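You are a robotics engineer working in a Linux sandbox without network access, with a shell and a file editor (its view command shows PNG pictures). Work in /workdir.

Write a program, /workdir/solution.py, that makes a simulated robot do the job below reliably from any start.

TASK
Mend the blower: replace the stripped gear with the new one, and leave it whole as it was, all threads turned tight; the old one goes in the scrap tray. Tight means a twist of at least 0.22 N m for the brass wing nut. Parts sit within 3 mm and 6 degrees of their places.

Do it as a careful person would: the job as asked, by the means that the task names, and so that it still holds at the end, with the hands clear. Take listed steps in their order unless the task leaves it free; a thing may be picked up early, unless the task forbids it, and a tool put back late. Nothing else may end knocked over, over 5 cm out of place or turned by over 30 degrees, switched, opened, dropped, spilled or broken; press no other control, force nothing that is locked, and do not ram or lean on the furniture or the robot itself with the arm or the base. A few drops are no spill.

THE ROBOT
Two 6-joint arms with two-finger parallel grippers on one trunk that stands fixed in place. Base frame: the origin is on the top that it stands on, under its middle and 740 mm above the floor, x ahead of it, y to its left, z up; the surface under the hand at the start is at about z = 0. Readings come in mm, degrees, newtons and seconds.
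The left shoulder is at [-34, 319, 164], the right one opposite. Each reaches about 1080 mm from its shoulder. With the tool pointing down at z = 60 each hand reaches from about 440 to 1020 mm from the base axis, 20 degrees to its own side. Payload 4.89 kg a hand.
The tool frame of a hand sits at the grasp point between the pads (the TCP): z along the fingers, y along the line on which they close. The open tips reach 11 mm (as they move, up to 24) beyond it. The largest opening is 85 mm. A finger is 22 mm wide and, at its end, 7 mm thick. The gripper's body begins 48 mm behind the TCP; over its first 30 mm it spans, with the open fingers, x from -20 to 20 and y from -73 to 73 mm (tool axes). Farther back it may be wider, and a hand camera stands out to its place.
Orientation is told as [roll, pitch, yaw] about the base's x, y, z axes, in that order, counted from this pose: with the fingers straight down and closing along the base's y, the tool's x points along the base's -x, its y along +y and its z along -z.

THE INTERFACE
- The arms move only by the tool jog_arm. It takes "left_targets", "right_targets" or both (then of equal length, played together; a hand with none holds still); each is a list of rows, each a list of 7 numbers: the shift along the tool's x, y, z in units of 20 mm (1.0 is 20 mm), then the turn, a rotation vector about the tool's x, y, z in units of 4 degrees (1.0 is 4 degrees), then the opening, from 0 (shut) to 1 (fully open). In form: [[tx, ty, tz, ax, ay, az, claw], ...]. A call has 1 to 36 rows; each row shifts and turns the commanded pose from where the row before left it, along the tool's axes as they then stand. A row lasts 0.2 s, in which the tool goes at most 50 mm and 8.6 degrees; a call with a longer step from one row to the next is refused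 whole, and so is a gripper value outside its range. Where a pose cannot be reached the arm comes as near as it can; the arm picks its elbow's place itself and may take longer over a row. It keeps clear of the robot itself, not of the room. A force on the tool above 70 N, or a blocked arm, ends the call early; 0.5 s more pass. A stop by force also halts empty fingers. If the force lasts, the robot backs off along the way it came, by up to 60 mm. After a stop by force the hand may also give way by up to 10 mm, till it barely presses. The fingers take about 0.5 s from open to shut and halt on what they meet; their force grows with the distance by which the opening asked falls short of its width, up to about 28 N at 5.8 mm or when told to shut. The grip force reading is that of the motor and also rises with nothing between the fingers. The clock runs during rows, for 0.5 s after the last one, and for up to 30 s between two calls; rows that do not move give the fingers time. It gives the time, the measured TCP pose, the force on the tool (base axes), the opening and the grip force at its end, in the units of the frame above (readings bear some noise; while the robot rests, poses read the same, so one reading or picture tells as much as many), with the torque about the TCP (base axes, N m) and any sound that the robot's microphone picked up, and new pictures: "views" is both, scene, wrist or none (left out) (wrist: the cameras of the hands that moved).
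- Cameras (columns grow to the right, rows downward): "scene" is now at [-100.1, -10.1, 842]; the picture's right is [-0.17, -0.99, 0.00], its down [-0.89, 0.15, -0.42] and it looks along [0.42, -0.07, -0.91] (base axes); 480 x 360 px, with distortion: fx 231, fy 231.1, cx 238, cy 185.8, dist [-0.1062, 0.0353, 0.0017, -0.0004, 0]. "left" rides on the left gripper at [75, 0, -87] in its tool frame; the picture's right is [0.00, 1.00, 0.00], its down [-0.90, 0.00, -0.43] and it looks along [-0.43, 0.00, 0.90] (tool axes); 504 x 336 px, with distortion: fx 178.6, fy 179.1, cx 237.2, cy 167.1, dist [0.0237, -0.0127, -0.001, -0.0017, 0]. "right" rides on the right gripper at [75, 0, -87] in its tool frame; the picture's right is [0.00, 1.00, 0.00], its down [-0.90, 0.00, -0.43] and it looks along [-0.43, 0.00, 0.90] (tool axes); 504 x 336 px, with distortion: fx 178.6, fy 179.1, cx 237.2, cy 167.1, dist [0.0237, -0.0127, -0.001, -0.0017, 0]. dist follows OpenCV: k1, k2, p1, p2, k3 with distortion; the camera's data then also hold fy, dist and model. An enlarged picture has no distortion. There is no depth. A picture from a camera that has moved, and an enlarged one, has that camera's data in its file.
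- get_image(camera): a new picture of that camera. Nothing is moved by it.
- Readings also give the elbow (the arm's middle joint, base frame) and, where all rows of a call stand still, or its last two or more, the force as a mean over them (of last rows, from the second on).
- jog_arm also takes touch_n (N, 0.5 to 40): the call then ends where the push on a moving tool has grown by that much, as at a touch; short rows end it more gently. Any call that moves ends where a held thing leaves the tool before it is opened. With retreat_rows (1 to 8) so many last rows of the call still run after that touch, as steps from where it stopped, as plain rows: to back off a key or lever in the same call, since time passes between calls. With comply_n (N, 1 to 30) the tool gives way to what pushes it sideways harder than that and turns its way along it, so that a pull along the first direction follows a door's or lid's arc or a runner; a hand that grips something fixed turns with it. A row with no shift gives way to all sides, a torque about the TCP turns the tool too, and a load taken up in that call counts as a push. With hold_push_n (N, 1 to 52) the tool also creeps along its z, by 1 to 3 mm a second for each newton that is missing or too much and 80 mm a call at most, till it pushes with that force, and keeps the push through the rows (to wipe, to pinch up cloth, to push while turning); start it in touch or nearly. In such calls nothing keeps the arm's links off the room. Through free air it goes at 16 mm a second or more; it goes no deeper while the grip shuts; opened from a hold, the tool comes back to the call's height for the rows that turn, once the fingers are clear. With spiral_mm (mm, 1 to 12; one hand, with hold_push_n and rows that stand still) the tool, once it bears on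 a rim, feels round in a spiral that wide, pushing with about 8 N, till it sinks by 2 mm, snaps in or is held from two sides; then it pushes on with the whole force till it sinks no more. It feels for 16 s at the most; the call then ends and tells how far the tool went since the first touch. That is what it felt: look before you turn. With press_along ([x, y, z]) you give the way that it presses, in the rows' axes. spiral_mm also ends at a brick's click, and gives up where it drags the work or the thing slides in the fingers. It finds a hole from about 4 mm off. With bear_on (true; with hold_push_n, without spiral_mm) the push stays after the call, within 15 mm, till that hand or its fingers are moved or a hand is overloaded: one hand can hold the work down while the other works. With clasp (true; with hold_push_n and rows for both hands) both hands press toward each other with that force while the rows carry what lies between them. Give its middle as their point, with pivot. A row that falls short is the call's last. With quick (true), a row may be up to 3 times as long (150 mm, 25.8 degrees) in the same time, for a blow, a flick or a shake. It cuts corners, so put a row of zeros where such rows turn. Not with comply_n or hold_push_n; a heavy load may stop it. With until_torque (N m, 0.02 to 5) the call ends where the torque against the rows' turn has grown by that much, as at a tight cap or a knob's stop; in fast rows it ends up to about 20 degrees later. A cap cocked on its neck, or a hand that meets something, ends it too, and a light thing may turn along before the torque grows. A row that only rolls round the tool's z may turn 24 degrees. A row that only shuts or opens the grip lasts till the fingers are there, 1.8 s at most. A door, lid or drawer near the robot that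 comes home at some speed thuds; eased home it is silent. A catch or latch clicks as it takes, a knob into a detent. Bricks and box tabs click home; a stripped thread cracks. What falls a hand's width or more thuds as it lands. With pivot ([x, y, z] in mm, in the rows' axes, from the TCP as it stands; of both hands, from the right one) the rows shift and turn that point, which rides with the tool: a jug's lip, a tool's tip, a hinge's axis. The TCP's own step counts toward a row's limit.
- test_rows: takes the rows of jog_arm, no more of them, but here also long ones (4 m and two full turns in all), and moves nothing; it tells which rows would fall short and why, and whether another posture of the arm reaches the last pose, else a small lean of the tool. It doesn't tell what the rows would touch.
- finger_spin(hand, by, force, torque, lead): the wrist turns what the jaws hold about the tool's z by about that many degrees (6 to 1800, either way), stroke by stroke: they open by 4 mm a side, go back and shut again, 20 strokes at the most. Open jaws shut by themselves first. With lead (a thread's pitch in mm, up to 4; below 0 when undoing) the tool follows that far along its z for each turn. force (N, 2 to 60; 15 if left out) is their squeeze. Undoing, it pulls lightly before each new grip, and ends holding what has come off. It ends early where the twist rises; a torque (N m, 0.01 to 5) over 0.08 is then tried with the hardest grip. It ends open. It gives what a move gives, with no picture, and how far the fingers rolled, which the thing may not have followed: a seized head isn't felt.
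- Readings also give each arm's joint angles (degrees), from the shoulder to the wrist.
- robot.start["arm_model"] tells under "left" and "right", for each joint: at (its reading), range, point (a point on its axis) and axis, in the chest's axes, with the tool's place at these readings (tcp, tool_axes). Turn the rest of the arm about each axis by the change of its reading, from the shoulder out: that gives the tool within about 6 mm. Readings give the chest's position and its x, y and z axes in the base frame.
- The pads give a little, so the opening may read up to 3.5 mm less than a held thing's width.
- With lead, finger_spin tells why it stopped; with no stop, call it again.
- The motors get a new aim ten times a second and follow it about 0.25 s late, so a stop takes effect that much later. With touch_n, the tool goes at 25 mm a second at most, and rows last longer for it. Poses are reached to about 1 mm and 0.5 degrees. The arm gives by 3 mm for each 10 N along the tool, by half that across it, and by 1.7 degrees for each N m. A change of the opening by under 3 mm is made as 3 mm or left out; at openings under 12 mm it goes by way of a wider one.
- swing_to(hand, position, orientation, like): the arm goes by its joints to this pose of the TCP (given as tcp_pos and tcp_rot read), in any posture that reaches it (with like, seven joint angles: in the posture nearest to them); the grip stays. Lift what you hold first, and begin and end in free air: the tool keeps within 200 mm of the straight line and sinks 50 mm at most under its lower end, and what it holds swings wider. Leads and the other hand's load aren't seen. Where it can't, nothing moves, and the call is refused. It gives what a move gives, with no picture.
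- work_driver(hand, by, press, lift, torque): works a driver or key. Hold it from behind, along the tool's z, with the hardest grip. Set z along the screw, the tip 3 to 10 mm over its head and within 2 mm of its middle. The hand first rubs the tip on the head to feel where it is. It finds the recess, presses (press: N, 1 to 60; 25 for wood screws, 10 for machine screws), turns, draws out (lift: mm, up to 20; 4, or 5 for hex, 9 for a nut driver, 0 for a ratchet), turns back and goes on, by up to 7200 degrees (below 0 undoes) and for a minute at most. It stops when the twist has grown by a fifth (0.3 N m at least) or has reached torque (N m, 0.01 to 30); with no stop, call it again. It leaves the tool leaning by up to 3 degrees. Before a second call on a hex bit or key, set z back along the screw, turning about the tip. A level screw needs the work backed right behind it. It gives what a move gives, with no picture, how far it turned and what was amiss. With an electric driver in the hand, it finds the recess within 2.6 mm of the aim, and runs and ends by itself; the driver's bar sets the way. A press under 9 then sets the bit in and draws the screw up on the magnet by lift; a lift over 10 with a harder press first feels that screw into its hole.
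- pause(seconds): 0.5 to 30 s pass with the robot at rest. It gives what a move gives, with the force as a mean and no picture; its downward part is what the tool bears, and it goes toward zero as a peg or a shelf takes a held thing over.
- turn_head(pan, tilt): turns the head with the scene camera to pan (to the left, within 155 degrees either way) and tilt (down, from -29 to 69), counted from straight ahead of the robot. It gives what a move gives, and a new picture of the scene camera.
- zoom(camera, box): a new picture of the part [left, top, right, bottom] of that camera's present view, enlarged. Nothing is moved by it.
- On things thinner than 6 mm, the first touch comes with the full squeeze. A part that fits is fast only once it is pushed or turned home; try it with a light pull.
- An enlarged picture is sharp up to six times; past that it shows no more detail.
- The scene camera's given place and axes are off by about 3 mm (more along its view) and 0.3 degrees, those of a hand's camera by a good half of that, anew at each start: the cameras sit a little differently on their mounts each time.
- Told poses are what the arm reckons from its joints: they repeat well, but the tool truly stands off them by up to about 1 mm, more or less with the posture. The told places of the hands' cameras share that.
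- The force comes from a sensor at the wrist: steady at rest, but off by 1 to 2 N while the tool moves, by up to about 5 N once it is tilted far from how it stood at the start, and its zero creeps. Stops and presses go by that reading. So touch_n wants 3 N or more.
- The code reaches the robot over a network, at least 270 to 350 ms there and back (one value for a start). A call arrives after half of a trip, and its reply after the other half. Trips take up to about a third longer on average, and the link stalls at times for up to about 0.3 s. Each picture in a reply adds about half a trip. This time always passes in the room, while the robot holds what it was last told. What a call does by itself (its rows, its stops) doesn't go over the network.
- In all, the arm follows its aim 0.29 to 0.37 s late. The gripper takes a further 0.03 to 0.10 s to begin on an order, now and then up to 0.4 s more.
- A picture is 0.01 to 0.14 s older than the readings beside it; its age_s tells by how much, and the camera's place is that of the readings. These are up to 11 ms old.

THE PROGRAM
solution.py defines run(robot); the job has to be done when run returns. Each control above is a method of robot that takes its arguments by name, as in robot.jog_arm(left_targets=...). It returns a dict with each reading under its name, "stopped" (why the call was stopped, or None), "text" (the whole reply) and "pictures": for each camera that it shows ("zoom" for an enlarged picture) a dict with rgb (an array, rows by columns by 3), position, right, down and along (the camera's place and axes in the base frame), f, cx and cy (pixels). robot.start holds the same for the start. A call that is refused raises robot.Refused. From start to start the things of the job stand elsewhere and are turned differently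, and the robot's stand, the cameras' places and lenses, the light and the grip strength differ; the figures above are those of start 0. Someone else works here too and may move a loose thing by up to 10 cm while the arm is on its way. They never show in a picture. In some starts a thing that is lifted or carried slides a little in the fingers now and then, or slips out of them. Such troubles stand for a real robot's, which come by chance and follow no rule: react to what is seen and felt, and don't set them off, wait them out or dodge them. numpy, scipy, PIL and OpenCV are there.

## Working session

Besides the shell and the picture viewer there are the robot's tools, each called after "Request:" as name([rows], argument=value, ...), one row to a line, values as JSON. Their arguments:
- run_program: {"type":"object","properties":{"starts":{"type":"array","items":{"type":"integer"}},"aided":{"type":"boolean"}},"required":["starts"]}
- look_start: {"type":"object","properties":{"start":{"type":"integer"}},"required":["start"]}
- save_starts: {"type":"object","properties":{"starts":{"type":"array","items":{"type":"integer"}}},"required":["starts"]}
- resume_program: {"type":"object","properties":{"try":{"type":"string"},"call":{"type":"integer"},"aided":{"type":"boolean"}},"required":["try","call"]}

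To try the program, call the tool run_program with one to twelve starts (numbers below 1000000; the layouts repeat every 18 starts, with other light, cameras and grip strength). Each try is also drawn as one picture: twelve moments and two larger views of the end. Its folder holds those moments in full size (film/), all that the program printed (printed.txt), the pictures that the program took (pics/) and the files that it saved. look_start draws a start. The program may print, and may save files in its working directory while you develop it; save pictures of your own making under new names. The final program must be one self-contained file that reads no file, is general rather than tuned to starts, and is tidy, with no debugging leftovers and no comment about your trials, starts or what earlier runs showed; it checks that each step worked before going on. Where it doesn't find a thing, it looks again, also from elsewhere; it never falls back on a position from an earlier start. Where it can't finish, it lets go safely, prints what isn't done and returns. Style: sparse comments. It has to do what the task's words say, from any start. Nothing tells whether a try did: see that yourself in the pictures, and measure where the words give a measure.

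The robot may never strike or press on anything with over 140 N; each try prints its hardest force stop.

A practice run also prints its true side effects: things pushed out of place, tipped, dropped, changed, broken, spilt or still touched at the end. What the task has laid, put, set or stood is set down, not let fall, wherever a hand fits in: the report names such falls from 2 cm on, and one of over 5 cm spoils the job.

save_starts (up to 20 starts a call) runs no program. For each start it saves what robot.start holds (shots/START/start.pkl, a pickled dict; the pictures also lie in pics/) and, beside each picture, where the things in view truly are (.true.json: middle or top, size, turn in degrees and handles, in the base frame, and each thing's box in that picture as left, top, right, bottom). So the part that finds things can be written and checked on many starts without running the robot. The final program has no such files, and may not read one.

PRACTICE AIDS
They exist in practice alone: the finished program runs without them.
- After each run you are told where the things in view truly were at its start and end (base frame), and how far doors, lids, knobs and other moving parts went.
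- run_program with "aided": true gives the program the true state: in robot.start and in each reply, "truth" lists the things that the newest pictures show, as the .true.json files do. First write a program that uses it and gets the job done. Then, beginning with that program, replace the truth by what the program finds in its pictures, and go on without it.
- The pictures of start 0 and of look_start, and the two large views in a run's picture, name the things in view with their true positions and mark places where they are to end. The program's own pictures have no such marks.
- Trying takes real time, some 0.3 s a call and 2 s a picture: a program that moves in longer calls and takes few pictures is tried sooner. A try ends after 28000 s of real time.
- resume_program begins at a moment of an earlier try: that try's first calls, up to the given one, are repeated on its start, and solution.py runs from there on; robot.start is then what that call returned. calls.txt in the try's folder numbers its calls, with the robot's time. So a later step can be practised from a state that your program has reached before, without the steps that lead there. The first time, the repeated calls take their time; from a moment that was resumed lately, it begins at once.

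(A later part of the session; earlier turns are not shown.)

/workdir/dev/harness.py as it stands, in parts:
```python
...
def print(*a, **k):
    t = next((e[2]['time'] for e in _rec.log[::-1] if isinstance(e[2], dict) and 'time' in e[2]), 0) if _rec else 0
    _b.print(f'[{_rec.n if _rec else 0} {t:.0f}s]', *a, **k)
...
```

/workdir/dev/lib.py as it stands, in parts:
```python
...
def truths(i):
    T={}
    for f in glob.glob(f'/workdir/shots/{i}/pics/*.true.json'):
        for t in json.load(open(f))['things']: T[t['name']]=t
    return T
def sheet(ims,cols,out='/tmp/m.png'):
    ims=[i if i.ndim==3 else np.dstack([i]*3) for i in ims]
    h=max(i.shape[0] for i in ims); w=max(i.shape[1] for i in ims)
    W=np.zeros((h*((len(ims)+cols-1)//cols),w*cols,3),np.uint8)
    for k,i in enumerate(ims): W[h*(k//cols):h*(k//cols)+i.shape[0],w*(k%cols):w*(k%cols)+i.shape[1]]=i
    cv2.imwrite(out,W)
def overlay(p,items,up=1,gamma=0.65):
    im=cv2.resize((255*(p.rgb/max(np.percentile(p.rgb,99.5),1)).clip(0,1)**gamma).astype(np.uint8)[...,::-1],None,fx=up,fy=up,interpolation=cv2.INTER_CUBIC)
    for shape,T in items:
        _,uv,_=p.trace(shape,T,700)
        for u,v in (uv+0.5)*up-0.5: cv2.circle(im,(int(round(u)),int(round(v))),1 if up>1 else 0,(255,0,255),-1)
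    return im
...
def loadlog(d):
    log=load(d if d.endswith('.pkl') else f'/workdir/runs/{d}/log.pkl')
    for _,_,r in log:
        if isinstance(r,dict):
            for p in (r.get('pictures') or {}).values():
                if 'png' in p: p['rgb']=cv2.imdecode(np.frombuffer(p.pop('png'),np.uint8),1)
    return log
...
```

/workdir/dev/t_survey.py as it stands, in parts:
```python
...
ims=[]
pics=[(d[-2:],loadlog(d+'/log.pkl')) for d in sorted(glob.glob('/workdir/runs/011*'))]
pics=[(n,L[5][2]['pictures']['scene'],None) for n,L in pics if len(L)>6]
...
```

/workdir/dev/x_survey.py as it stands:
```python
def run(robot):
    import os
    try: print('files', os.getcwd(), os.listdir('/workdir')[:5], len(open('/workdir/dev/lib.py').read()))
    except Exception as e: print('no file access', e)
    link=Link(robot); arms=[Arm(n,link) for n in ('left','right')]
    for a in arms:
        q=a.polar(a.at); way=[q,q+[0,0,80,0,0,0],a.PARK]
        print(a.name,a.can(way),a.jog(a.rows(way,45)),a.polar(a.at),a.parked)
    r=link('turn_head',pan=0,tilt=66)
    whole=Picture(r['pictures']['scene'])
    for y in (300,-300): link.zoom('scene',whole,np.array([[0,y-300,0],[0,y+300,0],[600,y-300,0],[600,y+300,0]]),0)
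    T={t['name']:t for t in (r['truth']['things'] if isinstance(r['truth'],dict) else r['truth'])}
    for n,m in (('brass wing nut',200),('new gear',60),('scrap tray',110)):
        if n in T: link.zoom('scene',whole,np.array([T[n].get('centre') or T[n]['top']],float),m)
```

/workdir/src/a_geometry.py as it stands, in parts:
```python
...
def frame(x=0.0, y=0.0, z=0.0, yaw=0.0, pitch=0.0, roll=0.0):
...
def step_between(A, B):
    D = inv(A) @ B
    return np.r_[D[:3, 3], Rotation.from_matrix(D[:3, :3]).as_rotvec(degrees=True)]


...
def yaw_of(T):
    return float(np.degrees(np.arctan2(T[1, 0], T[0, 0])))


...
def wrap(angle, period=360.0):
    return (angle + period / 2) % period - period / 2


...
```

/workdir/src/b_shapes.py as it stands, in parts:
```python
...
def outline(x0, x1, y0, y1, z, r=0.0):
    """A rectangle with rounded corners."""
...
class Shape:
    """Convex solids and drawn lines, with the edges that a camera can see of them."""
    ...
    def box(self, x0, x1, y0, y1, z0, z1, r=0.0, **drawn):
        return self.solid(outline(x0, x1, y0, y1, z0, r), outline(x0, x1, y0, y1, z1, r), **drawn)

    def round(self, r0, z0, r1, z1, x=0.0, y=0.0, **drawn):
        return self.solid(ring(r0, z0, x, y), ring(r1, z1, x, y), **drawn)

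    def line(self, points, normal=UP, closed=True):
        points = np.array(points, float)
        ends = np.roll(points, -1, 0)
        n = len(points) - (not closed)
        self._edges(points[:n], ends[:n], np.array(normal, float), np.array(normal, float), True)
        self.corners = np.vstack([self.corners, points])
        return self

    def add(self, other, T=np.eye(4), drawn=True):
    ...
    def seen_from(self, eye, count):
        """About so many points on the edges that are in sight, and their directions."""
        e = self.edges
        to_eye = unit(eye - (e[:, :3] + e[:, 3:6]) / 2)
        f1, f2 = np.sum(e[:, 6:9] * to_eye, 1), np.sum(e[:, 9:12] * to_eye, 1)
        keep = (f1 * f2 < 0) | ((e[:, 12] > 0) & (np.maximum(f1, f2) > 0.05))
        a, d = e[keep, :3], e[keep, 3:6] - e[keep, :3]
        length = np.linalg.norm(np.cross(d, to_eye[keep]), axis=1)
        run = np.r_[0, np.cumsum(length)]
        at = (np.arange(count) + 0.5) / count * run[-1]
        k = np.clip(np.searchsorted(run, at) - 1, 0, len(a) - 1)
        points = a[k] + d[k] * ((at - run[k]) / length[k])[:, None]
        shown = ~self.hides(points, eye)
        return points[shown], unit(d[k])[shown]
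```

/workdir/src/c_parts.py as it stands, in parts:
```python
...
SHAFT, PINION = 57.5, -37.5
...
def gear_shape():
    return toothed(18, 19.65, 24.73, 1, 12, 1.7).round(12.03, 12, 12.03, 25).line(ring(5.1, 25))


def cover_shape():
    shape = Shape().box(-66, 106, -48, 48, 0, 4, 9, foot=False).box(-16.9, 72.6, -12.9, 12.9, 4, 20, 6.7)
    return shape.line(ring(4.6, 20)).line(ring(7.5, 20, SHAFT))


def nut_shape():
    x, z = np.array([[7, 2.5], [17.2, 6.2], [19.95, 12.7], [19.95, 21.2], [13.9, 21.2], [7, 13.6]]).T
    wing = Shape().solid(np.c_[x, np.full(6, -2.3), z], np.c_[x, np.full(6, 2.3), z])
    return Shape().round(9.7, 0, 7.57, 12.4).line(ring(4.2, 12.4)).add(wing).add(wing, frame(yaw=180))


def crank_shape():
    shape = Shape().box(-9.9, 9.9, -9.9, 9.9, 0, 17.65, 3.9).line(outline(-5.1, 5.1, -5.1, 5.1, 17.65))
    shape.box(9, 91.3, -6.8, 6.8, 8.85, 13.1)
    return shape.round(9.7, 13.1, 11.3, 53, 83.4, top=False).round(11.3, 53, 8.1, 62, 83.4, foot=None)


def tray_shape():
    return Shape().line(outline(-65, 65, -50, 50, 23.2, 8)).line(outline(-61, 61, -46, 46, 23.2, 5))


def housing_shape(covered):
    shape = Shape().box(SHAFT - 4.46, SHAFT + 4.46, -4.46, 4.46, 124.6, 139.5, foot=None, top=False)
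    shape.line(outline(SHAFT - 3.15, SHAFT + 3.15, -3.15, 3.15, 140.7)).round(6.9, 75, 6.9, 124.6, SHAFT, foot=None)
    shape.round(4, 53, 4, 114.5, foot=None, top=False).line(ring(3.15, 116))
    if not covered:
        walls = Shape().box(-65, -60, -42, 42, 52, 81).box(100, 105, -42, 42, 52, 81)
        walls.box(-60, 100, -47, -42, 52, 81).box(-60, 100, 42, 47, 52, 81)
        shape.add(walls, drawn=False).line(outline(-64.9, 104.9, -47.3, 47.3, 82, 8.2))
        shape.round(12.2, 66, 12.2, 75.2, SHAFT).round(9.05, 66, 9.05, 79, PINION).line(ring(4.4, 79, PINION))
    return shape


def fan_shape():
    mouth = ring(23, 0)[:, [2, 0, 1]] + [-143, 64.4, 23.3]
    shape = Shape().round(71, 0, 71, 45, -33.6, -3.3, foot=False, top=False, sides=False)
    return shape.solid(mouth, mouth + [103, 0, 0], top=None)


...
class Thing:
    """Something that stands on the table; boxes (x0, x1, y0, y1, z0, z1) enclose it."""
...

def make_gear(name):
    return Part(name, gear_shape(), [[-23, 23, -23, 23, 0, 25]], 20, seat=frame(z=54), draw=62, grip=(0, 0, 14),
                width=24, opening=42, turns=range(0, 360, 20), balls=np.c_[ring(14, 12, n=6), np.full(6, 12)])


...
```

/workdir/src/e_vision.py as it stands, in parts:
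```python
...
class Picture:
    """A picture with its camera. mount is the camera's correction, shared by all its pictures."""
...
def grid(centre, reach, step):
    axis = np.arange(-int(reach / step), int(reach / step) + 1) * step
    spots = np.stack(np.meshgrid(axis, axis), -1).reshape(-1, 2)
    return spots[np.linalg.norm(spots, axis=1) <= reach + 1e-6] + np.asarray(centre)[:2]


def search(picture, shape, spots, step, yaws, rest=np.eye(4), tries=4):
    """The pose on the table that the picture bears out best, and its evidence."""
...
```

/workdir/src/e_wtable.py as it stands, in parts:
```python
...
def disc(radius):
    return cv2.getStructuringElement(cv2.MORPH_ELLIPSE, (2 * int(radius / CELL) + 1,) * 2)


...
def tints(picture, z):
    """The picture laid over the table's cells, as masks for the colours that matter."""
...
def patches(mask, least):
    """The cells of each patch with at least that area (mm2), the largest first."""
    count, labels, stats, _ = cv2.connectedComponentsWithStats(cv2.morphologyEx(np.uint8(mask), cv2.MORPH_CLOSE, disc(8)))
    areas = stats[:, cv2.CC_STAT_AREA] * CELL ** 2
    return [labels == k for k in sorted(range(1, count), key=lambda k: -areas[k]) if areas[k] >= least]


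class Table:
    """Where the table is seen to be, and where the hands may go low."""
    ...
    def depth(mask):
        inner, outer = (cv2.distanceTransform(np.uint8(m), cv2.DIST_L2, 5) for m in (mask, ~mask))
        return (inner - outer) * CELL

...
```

View /tmp/m.png

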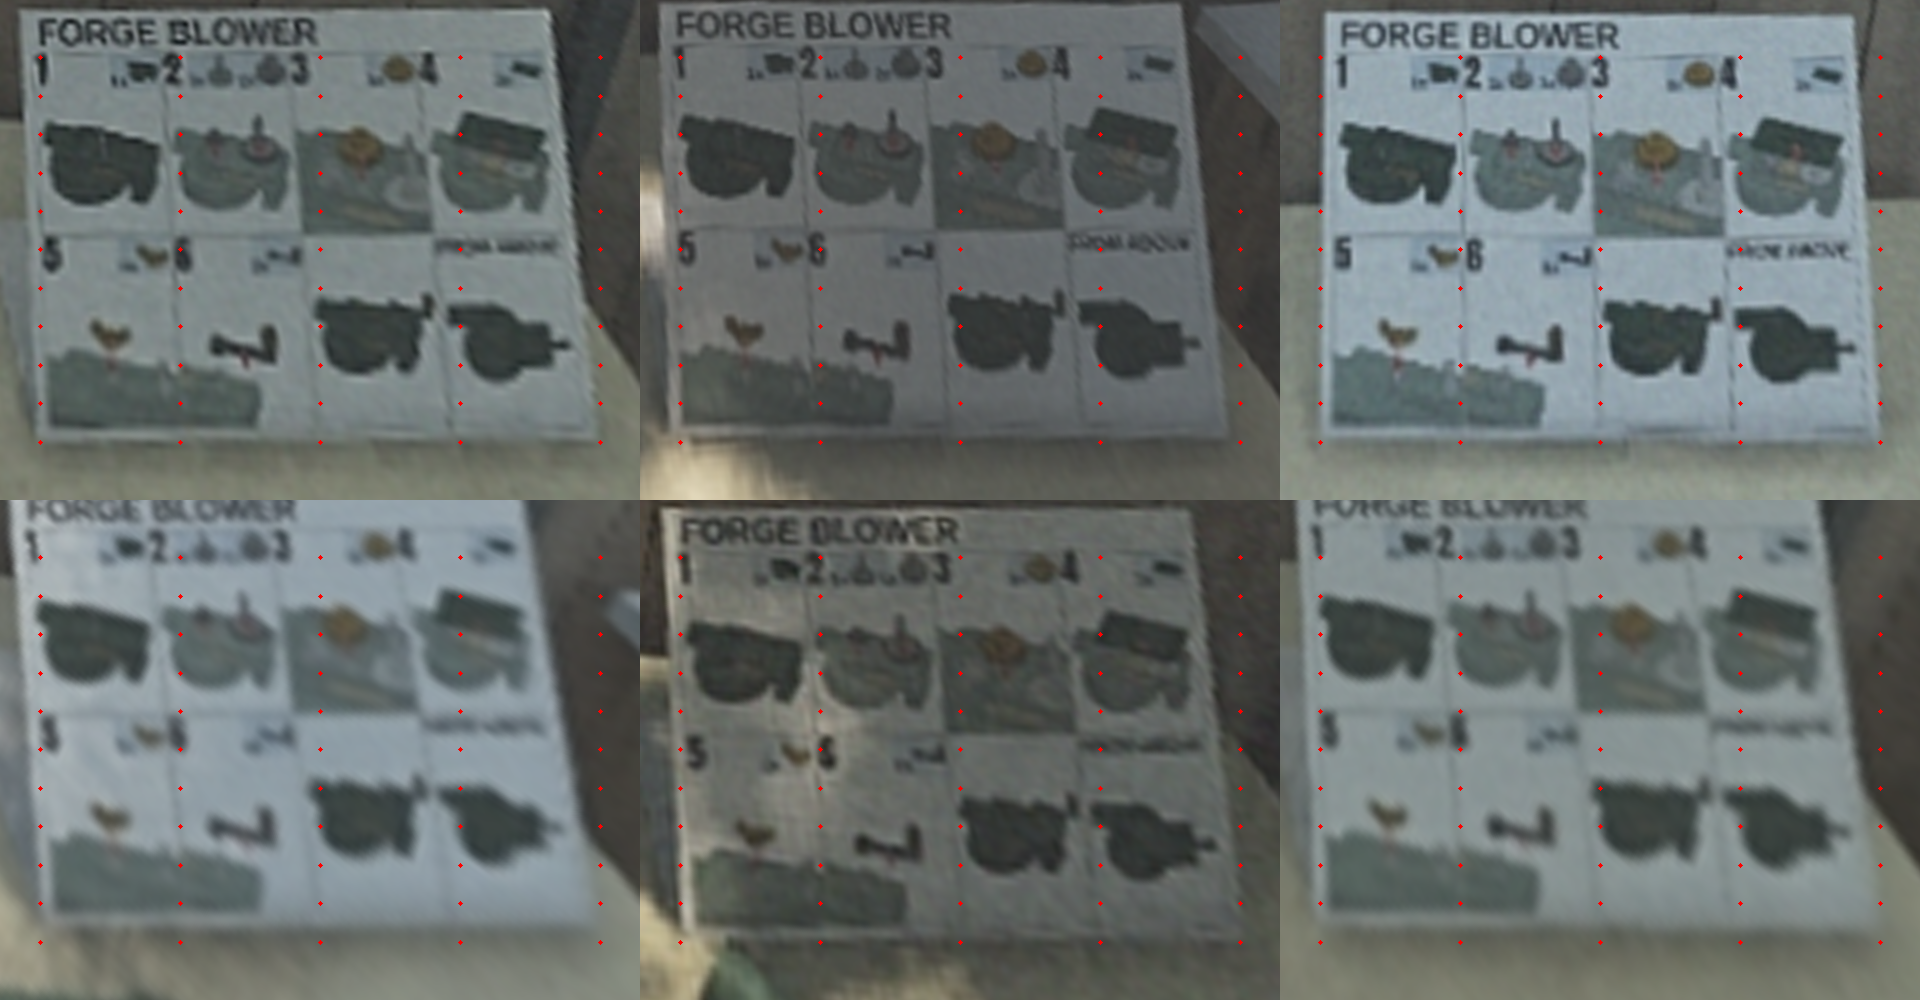

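```bash
cd /workdir && python3 - <<'EOF'
s=open('src/c_parts.py').read()
s=s.replace('''def housing_shape(''','''def leaflet_shape():
    face = np.array([[0, -210, 1], [0, 210, 1], [134, 210, 265], [134, -210, 265]])
    return Shape().line(face, normal=(-0.89, 0, 0.45))


def housing_shape(''')
s=s.replace('''def make_gear(name):''','''def make_leaflet():
    return Thing('leaflet', leaflet_shape(), [[z / 2, 195, -210, 210, 0, z + 45] for z in range(0, 225, 44)])


def make_tray():
    return Thing('scrap tray', tray_shape(), [[-65, 65, -50, 50, 0, 24]], 180)


def make_housing():
    return Thing('blower', None, [[-105, 38, -75, 90, 0, 46], [-143, -40, 41, 88, 0, 47], [-66, 106, -48, 48, 0, 83],
                                  [-4, 4, -4, 4, 0, 116], [50, 65, -7, 7, 0, 141]])


def make_gear(name):''')
open('src/c_parts.py','w').write(s)
EOF
cat > dev/t_find.py <<'EOF'
from lib import *
LAY={}
for f in glob.glob('/workdir/shots/*/start.pkl'):
    i=int(f.split('/')[-2]); LAY.setdefault(i%18,{}).update(truths(i))
pickle.dump(LAY,open('lay.pkl','wb'))
blower=housing_shape(True).add(fan_shape()).add(cover_shape(),frame(z=82)).add(nut_shape(),frame(z=102)).add(crank_shape(),frame(SHAFT,0,124.7,pitch=3)).add(Shape().box(-64,104,-46,46,46,82,8),drawn=False)
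ims=[]
def cells(mask,step): k=max(1,round(step/CELL)); return CELLS[::k,::k][mask[::k,::k]>0]
for d in sorted(glob.glob('/workdir/runs/011*')):
    L=loadlog(d+'/log.pkl'); i=int(d[-2:]); T=LAY[i%18]
    if len(L)<7: continue
    p=Picture(L[5][2]['pictures']['scene']); Z=[Picture(L[k][2]['pictures']['zoom']) for k in (8,9,10)]
    out=[i]; t0=time.time()
    m=tints(p,60)
    big=patches(m['green'],2000)
    spots=cells(cv2.dilate(np.uint8(big[0]),disc(20)),8)
    B,e=search(Z[0],blower,spots,8,range(0,360,8)); out+=['B',(B[:2,3]-T['brass wing nut']['centre'][:2]).round(),round(wrap(yaw_of(B)-T['brass wing nut']['yaw']),1),round(e,2),round(time.time()-t0,1)]
    c=CELLS[patches(tints(p,12)['red'],1500)[0]].mean(0)
    R,e=search(Z[2],tray_shape(),grid(c,30,4),4,range(0,180,6)); out+=['T',(R[:2,3]-(T['scrap tray'].get('top') or T['scrap tray']['centre'])[:2]).round(),round(e,2)]
    Z[1].screen=Shape().add(blower,B)
    G,e=search(Z[1],gear_shape(),grid(T['new gear']['centre'],30,3),3,range(0,20,5)); out+=['G',(G[:2,3]-T['new gear']['centre'][:2]).round(),round(e,2)]
    t0=time.time()
    top=patches(cv2.morphologyEx(np.uint8(tints(p,0)['table']),cv2.MORPH_OPEN,disc(26)),0)[0]
    hull=cv2.fillConvexPoly(np.zeros(top.shape,np.uint8),cv2.convexHull(cv2.findNonZero(np.uint8(top))),1)
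    dep=Table.depth(top)
    F,e=search(p,leaflet_shape(),cells((hull>0)&(dep<90)&(CELLS[...,0]>150),12),12,range(-90,91,5),tries=8)
    t=T['leaflet']; Ft=frame(*t['centre'][:2],0,t['yaw']+90)@frame(-96.5); out+=['L',step_between(Ft,F)[[0,1,5]].round(),round(e,2),round(time.time()-t0,1)]
    print(*out)
    ims+=[overlay(p,[(leaflet_shape(),F)]),overlay(Z[0],[(blower,B)]),overlay(Z[1],[(gear_shape(),G)])]
sheet([cv2.resize(i,None,fx=.66,fy=.66,interpolation=cv2.INTER_AREA) for i in ims],6)
EOF
cd dev && python3 t_find.py
```

```text
Traceback (most recent call last):
  File "/workdir/dev/t_find.py", line 26, in <module>
    F,e=search(p,leaflet_shape(),cells((hull>0)&(dep<90)&(CELLS[...,0]>150),12),12,range(-90,91,5),tries=8)
        ~~~~~~^^^^^^^^^^^^^^^^^^^^^^^^^^^^^^^^^^^^^^^^^^^^^^^^^^^^^^^^^^^^^^^^^^^^^^^^^^^^^^^^^^^^^^^^^^^^^
  File "/workdir/src/e_vision.py", line 164, in search
    points, _, normals = picture.trace(shape, pose, 160, screened=False)
                         ~~~~~~~~~~~~~^^^^^^^^^^^^^^^^^^^^^^^^^^^^^^^^^^
  File "/workdir/src/e_vision.py", line 44, in trace
    points, along = shape.seen_from(apply(inv(pose), eye), count)
                    ~~~~~~~~~~~~~~~^^^^^^^^^^^^^^^^^^^^^^^^^^^^^^
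  File "/workdir/src/b_shapes.py", line 99, in seen_from
    points = a[k] + d[k] * ((at - run[k]) / length[k])[:, None]
             ~^^^
IndexError: index -1 is out of bounds for axis 0 with size 0
```

View /tmp/m.png

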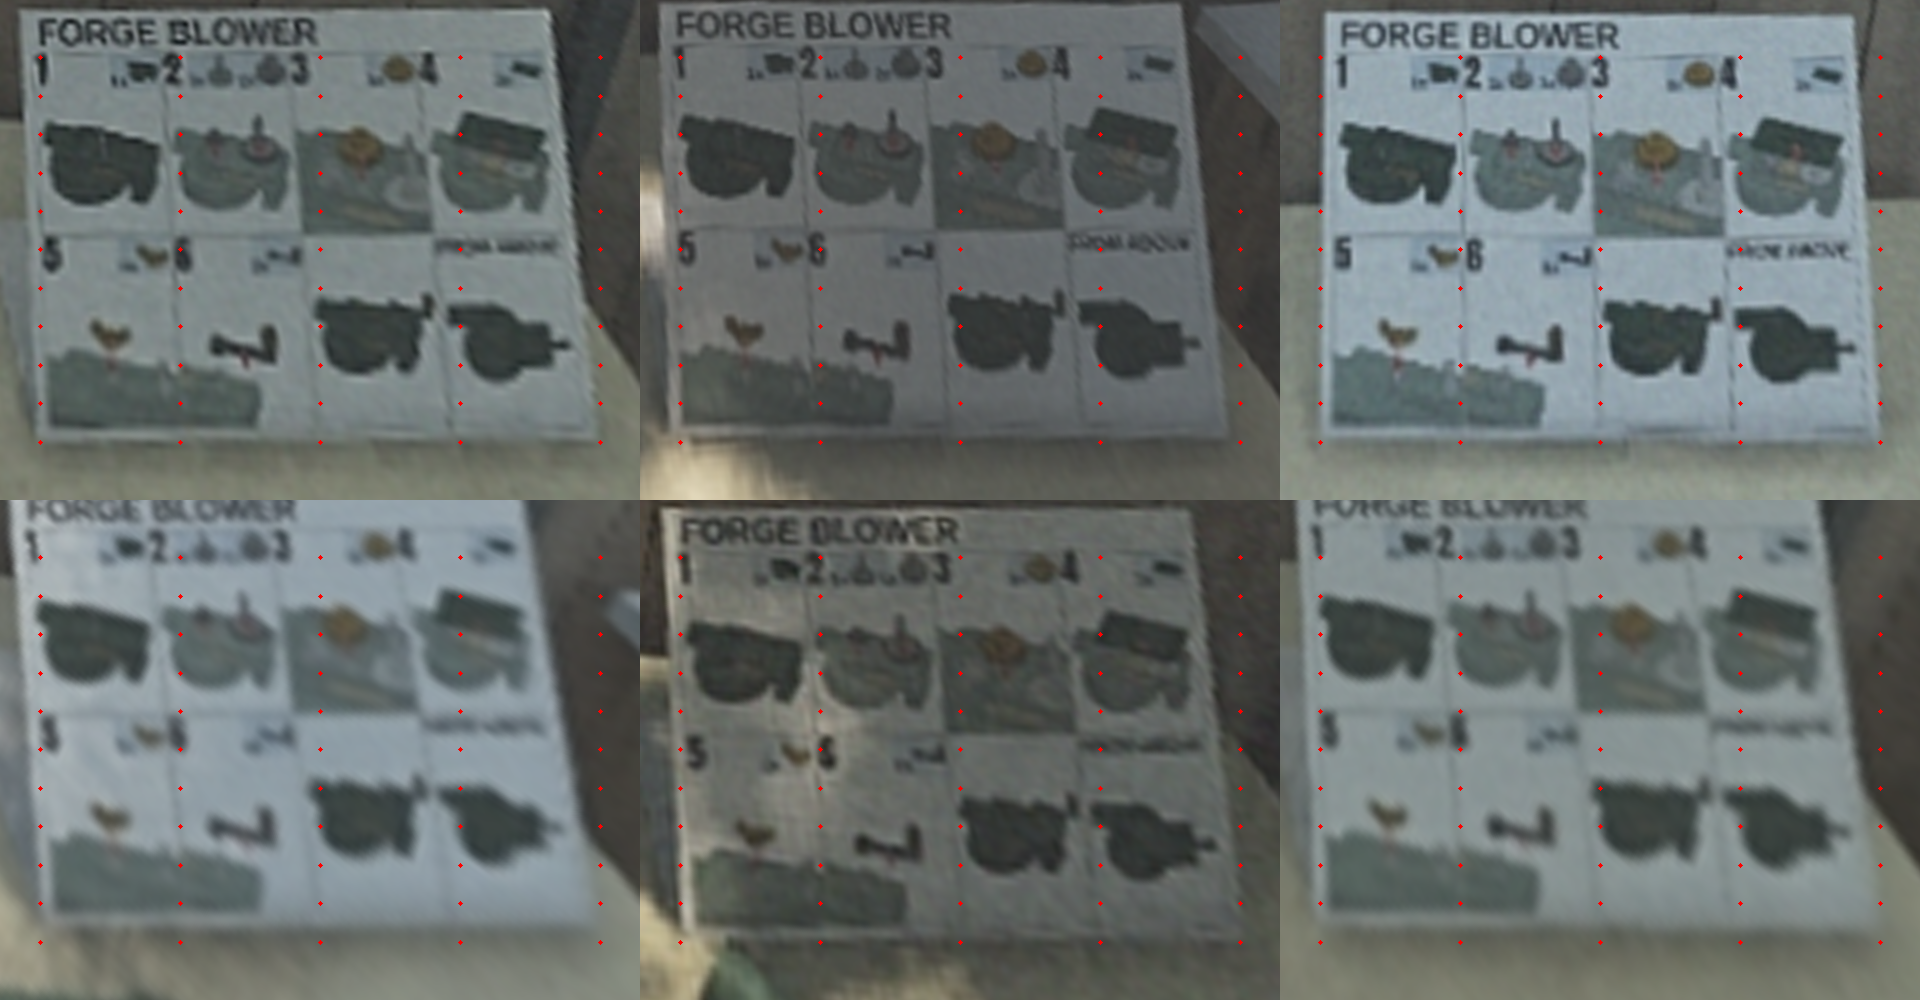

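```bash
cd /workdir && python3 - <<'EOF'
s=open('src/b_shapes.py').read()
s=s.replace('''        a, d = e[keep, :3], e[keep, 3:6] - e[keep, :3]
''','''        a, d = e[keep, :3], e[keep, 3:6] - e[keep, :3]
        if not keep.any():
            return a, d
''')
open('src/b_shapes.py','w').write(s)
EOF
cd dev && python3 t_find.py
```

```text
54 B [-4.  2.] -0.3 0.42 1.6 T [-5.  0.] 0.31 G [-3.  1.] 0.39 L [ 6.  4. -0.] 0.45 3.2
55 B [7. 1.] 0.1 0.35 1.5 T [7. 0.] 0.32 G [6. 2.] 0.42 L [288. 311.  -4.] 0.42 2.6
57 B [0. 6.] 0.3 0.45 1.2 T [-1.  5.] 0.31 G [1. 8.] 0.46 L [332. 631.   3.] 0.6 2.9
60 B [-12.  -0.] -0.2 0.3 1.4 T [-22. -16.] 0.45 G [-9.  6.] 0.33 L [-6.  7. -0.] 0.52 3.0
61 B [11. -5.] -0.3 0.43 1.5 T [-0.  0.] 0.27 G [12. -7.] 0.41 L [22. -1. -2.] 0.41 2.7
63 B [-1. -3.] 0.2 0.42 1.5 T [-0. -3.] 0.34 G [-1. -2.] 0.37 L [ 6. -0. -0.] 0.38 3.0
64 B [4. 1.] 0.2 0.49 1.4 T [-7. -7.] 0.28 G [ 5. -0.] 0.44 L [13.  4. -1.] 0.46 2.8
67 B [ 1. -0.] -0.3 0.39 1.2 T [-10. -13.] 0.26 G [-1.  1.] 0.46 L [13. -1. -0.] 0.56 3.2
70 B [-6.  5.] 0.0 0.49 1.4 T [-6.  7.] 0.26 G [-8.  6.] 0.45 L [ 5.  6. -1.] 0.49 3.5
71 B [1. 3.] 0.1 0.46 1.5 T [0. 4.] 0.25 G [2. 1.] 0.43 L [12.  2. -1.] 0.37 2.7
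```

View /tmp/m.png

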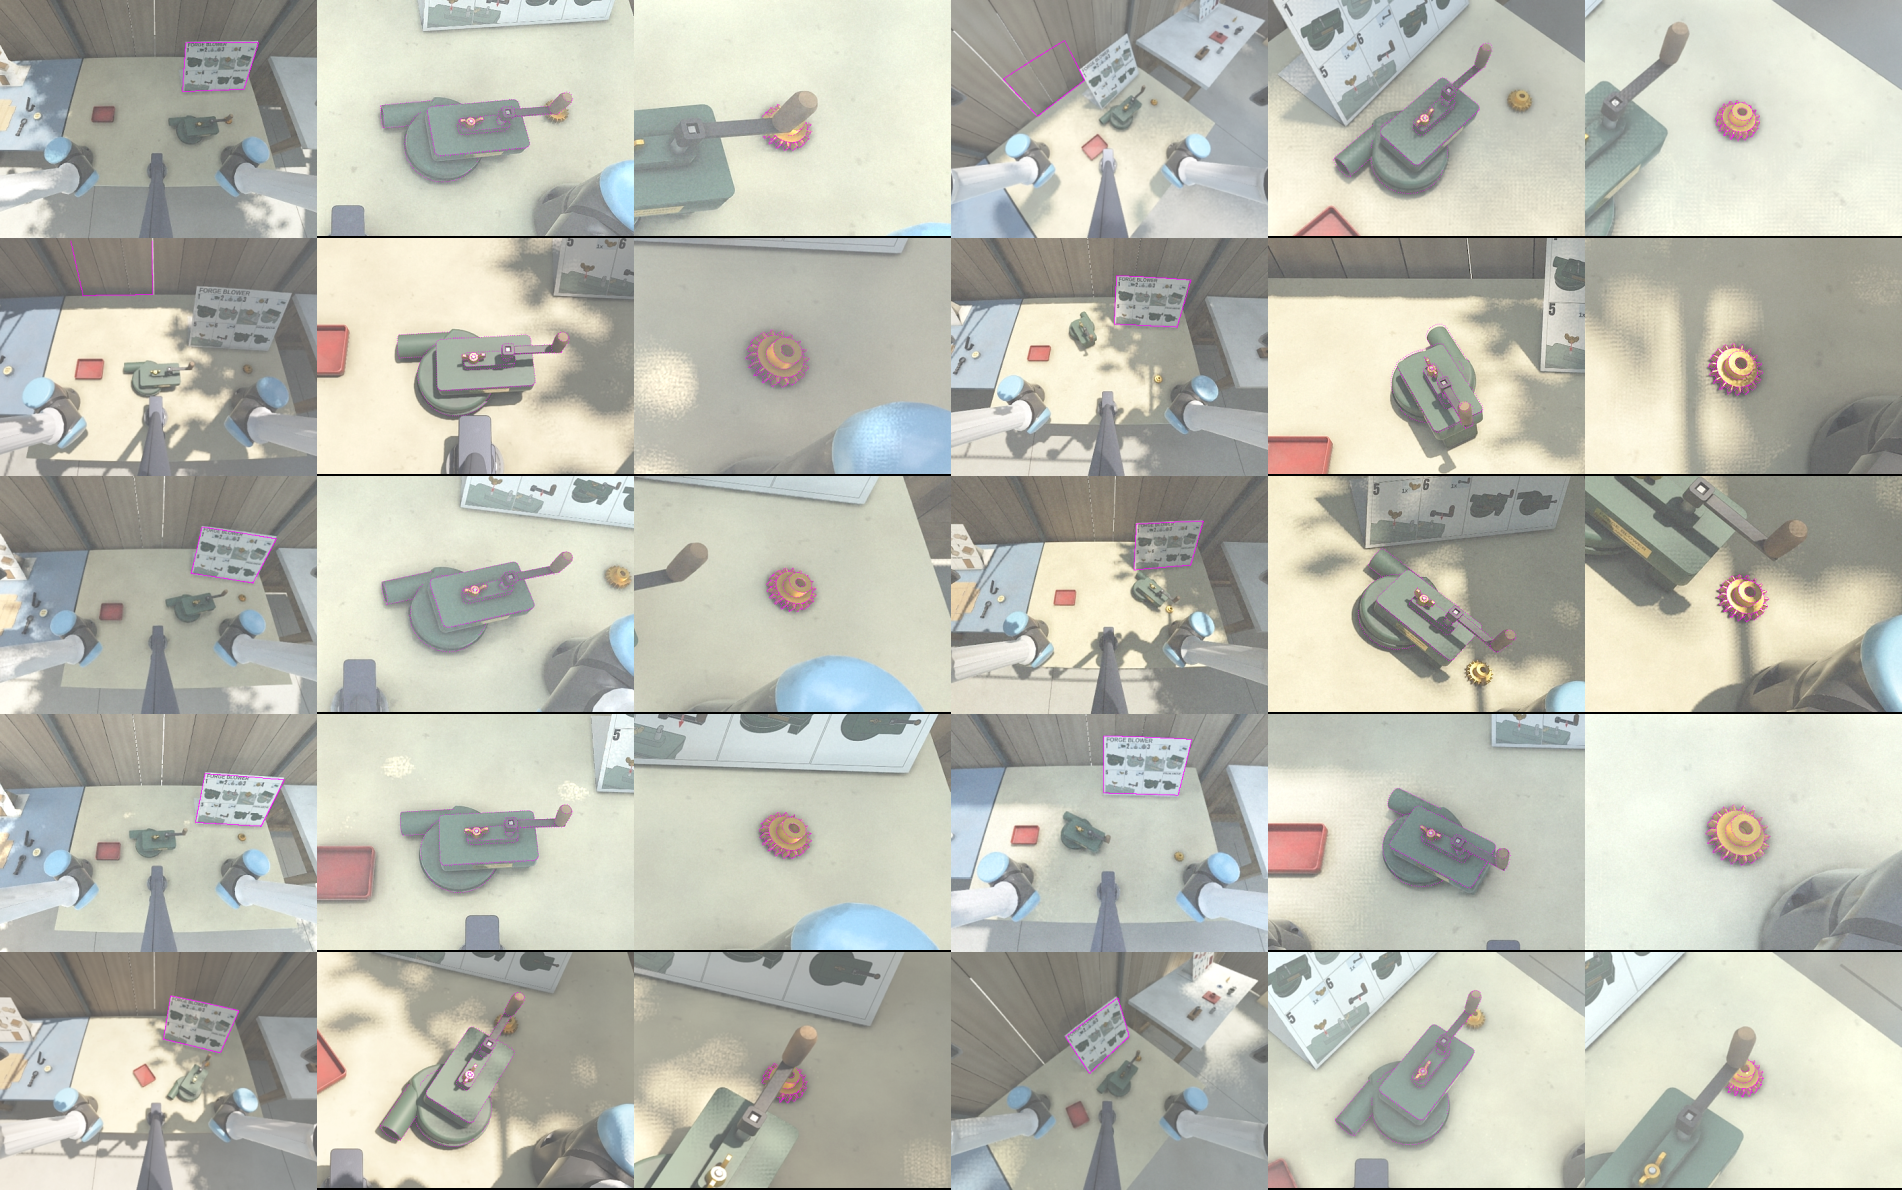

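```bash
cd /workdir && python3 - <<'EOF'
s=open('src/c_parts.py').read()
a=s.index("def tray_shape"); b=s.index("def leaflet_shape")
s=s[:a]+'''def walls(x0, x1, y0, y1, z0, z1, thick):
    shape = Shape().box(x0, x0 + thick, y0 + 4, y1 - 4, z0, z1).box(x1 - thick, x1, y0 + 4, y1 - 4, z0, z1)
    return shape.box(x0 + 4, x1 - 4, y0, y0 + thick, z0, z1).box(x0 + 4, x1 - 4, y1 - thick, y1, z0, z1)


def tray_shape():
    shape = Shape().add(walls(-63.5, 63.5, -48.5, 48.5, 0, 22.5, 3).box(-62, 62, -47, 47, 0, 3), drawn=False)
    return shape.line(outline(-65, 65, -50, 50, 23.2, 8)).line(outline(-64, 64, -49, 49, 1, 8))


'''+s[b:]
a=s.index("        walls = Shape().box(-65"); b=s.index("        shape.round(12.2")
s=s[:a]+"        shape.add(walls(-65, 105, -47, 47, 52, 81, 5), drawn=False).line(outline(-64.9, 104.9, -47.3, 47.3, 82, 8.2))\n"+s[b:]
open('src/c_parts.py','w').write(s)
s=open('dev/t_find.py').read()
s=s.replace("hull=cv2.fillConvexPoly(np.zeros(top.shape,np.uint8),cv2.convexHull(cv2.findNonZero(np.uint8(top))),1)","hull=Table.depth(cv2.fillConvexPoly(np.zeros(top.shape,np.uint8),np.int32(cv2.boxPoints(cv2.minAreaRect(cv2.findNonZero(np.uint8(top))))),1)>0)>130")
s=s.replace("overlay(Z[0],[(blower,B)]),overlay(Z[1],[(gear_shape(),G)])","overlay(Z[2],[(tray_shape(),R)])")
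open('dev/t_find.py','w').write(s)
EOF
cd dev && python3 t_find.py
```

```text
54 B [-4.  2.] -0.3 0.42 1.5 T [-4.  1.] 0.28 G [-3.  1.] 0.39 L [ 6.  4. -0.] 0.44 2.0
55 B [7. 1.] 0.1 0.35 1.5 T [7. 0.] 0.52 G [6. 2.] 0.42 L [11. -2.  0.] 0.4 1.5
57 B [0. 6.] 0.3 0.45 1.3 T [-0.  5.] 0.72 G [1. 8.] 0.46 L [ 6.  9. -0.] 0.41 1.9
60 B [-12.  -0.] -0.2 0.3 1.3 T [-9. -4.] 0.4 G [-9.  6.] 0.33 L [-6.  7. -0.] 0.52 1.7
61 B [11. -5.] -0.3 0.43 1.4 T [ 9. -3.] 0.28 G [12. -7.] 0.41 L [22. -1. -2.] 0.41 1.6
63 B [-1. -3.] 0.2 0.42 1.4 T [-0. -3.] 0.59 G [-1. -2.] 0.37 L [12. -3. -0.] 0.39 1.8
64 B [4. 1.] 0.2 0.49 1.4 T [2. 2.] 0.32 G [ 5. -0.] 0.44 L [13.  4. -1.] 0.46 1.7
67 B [ 1. -0.] -0.3 0.39 1.3 T [ 1. -2.] 0.59 G [-1.  1.] 0.46 L [13. -1. -0.] 0.56 2.2
70 B [-6.  5.] 0.0 0.49 1.5 T [-6.  6.] 0.51 G [-8.  6.] 0.45 L [ 5.  6. -1.] 0.49 2.1
71 B [1. 3.] 0.1 0.46 1.5 T [2. 5.] 0.36 G [2. 1.] 0.43 L [12.  2. -1.] 0.37 1.5
```

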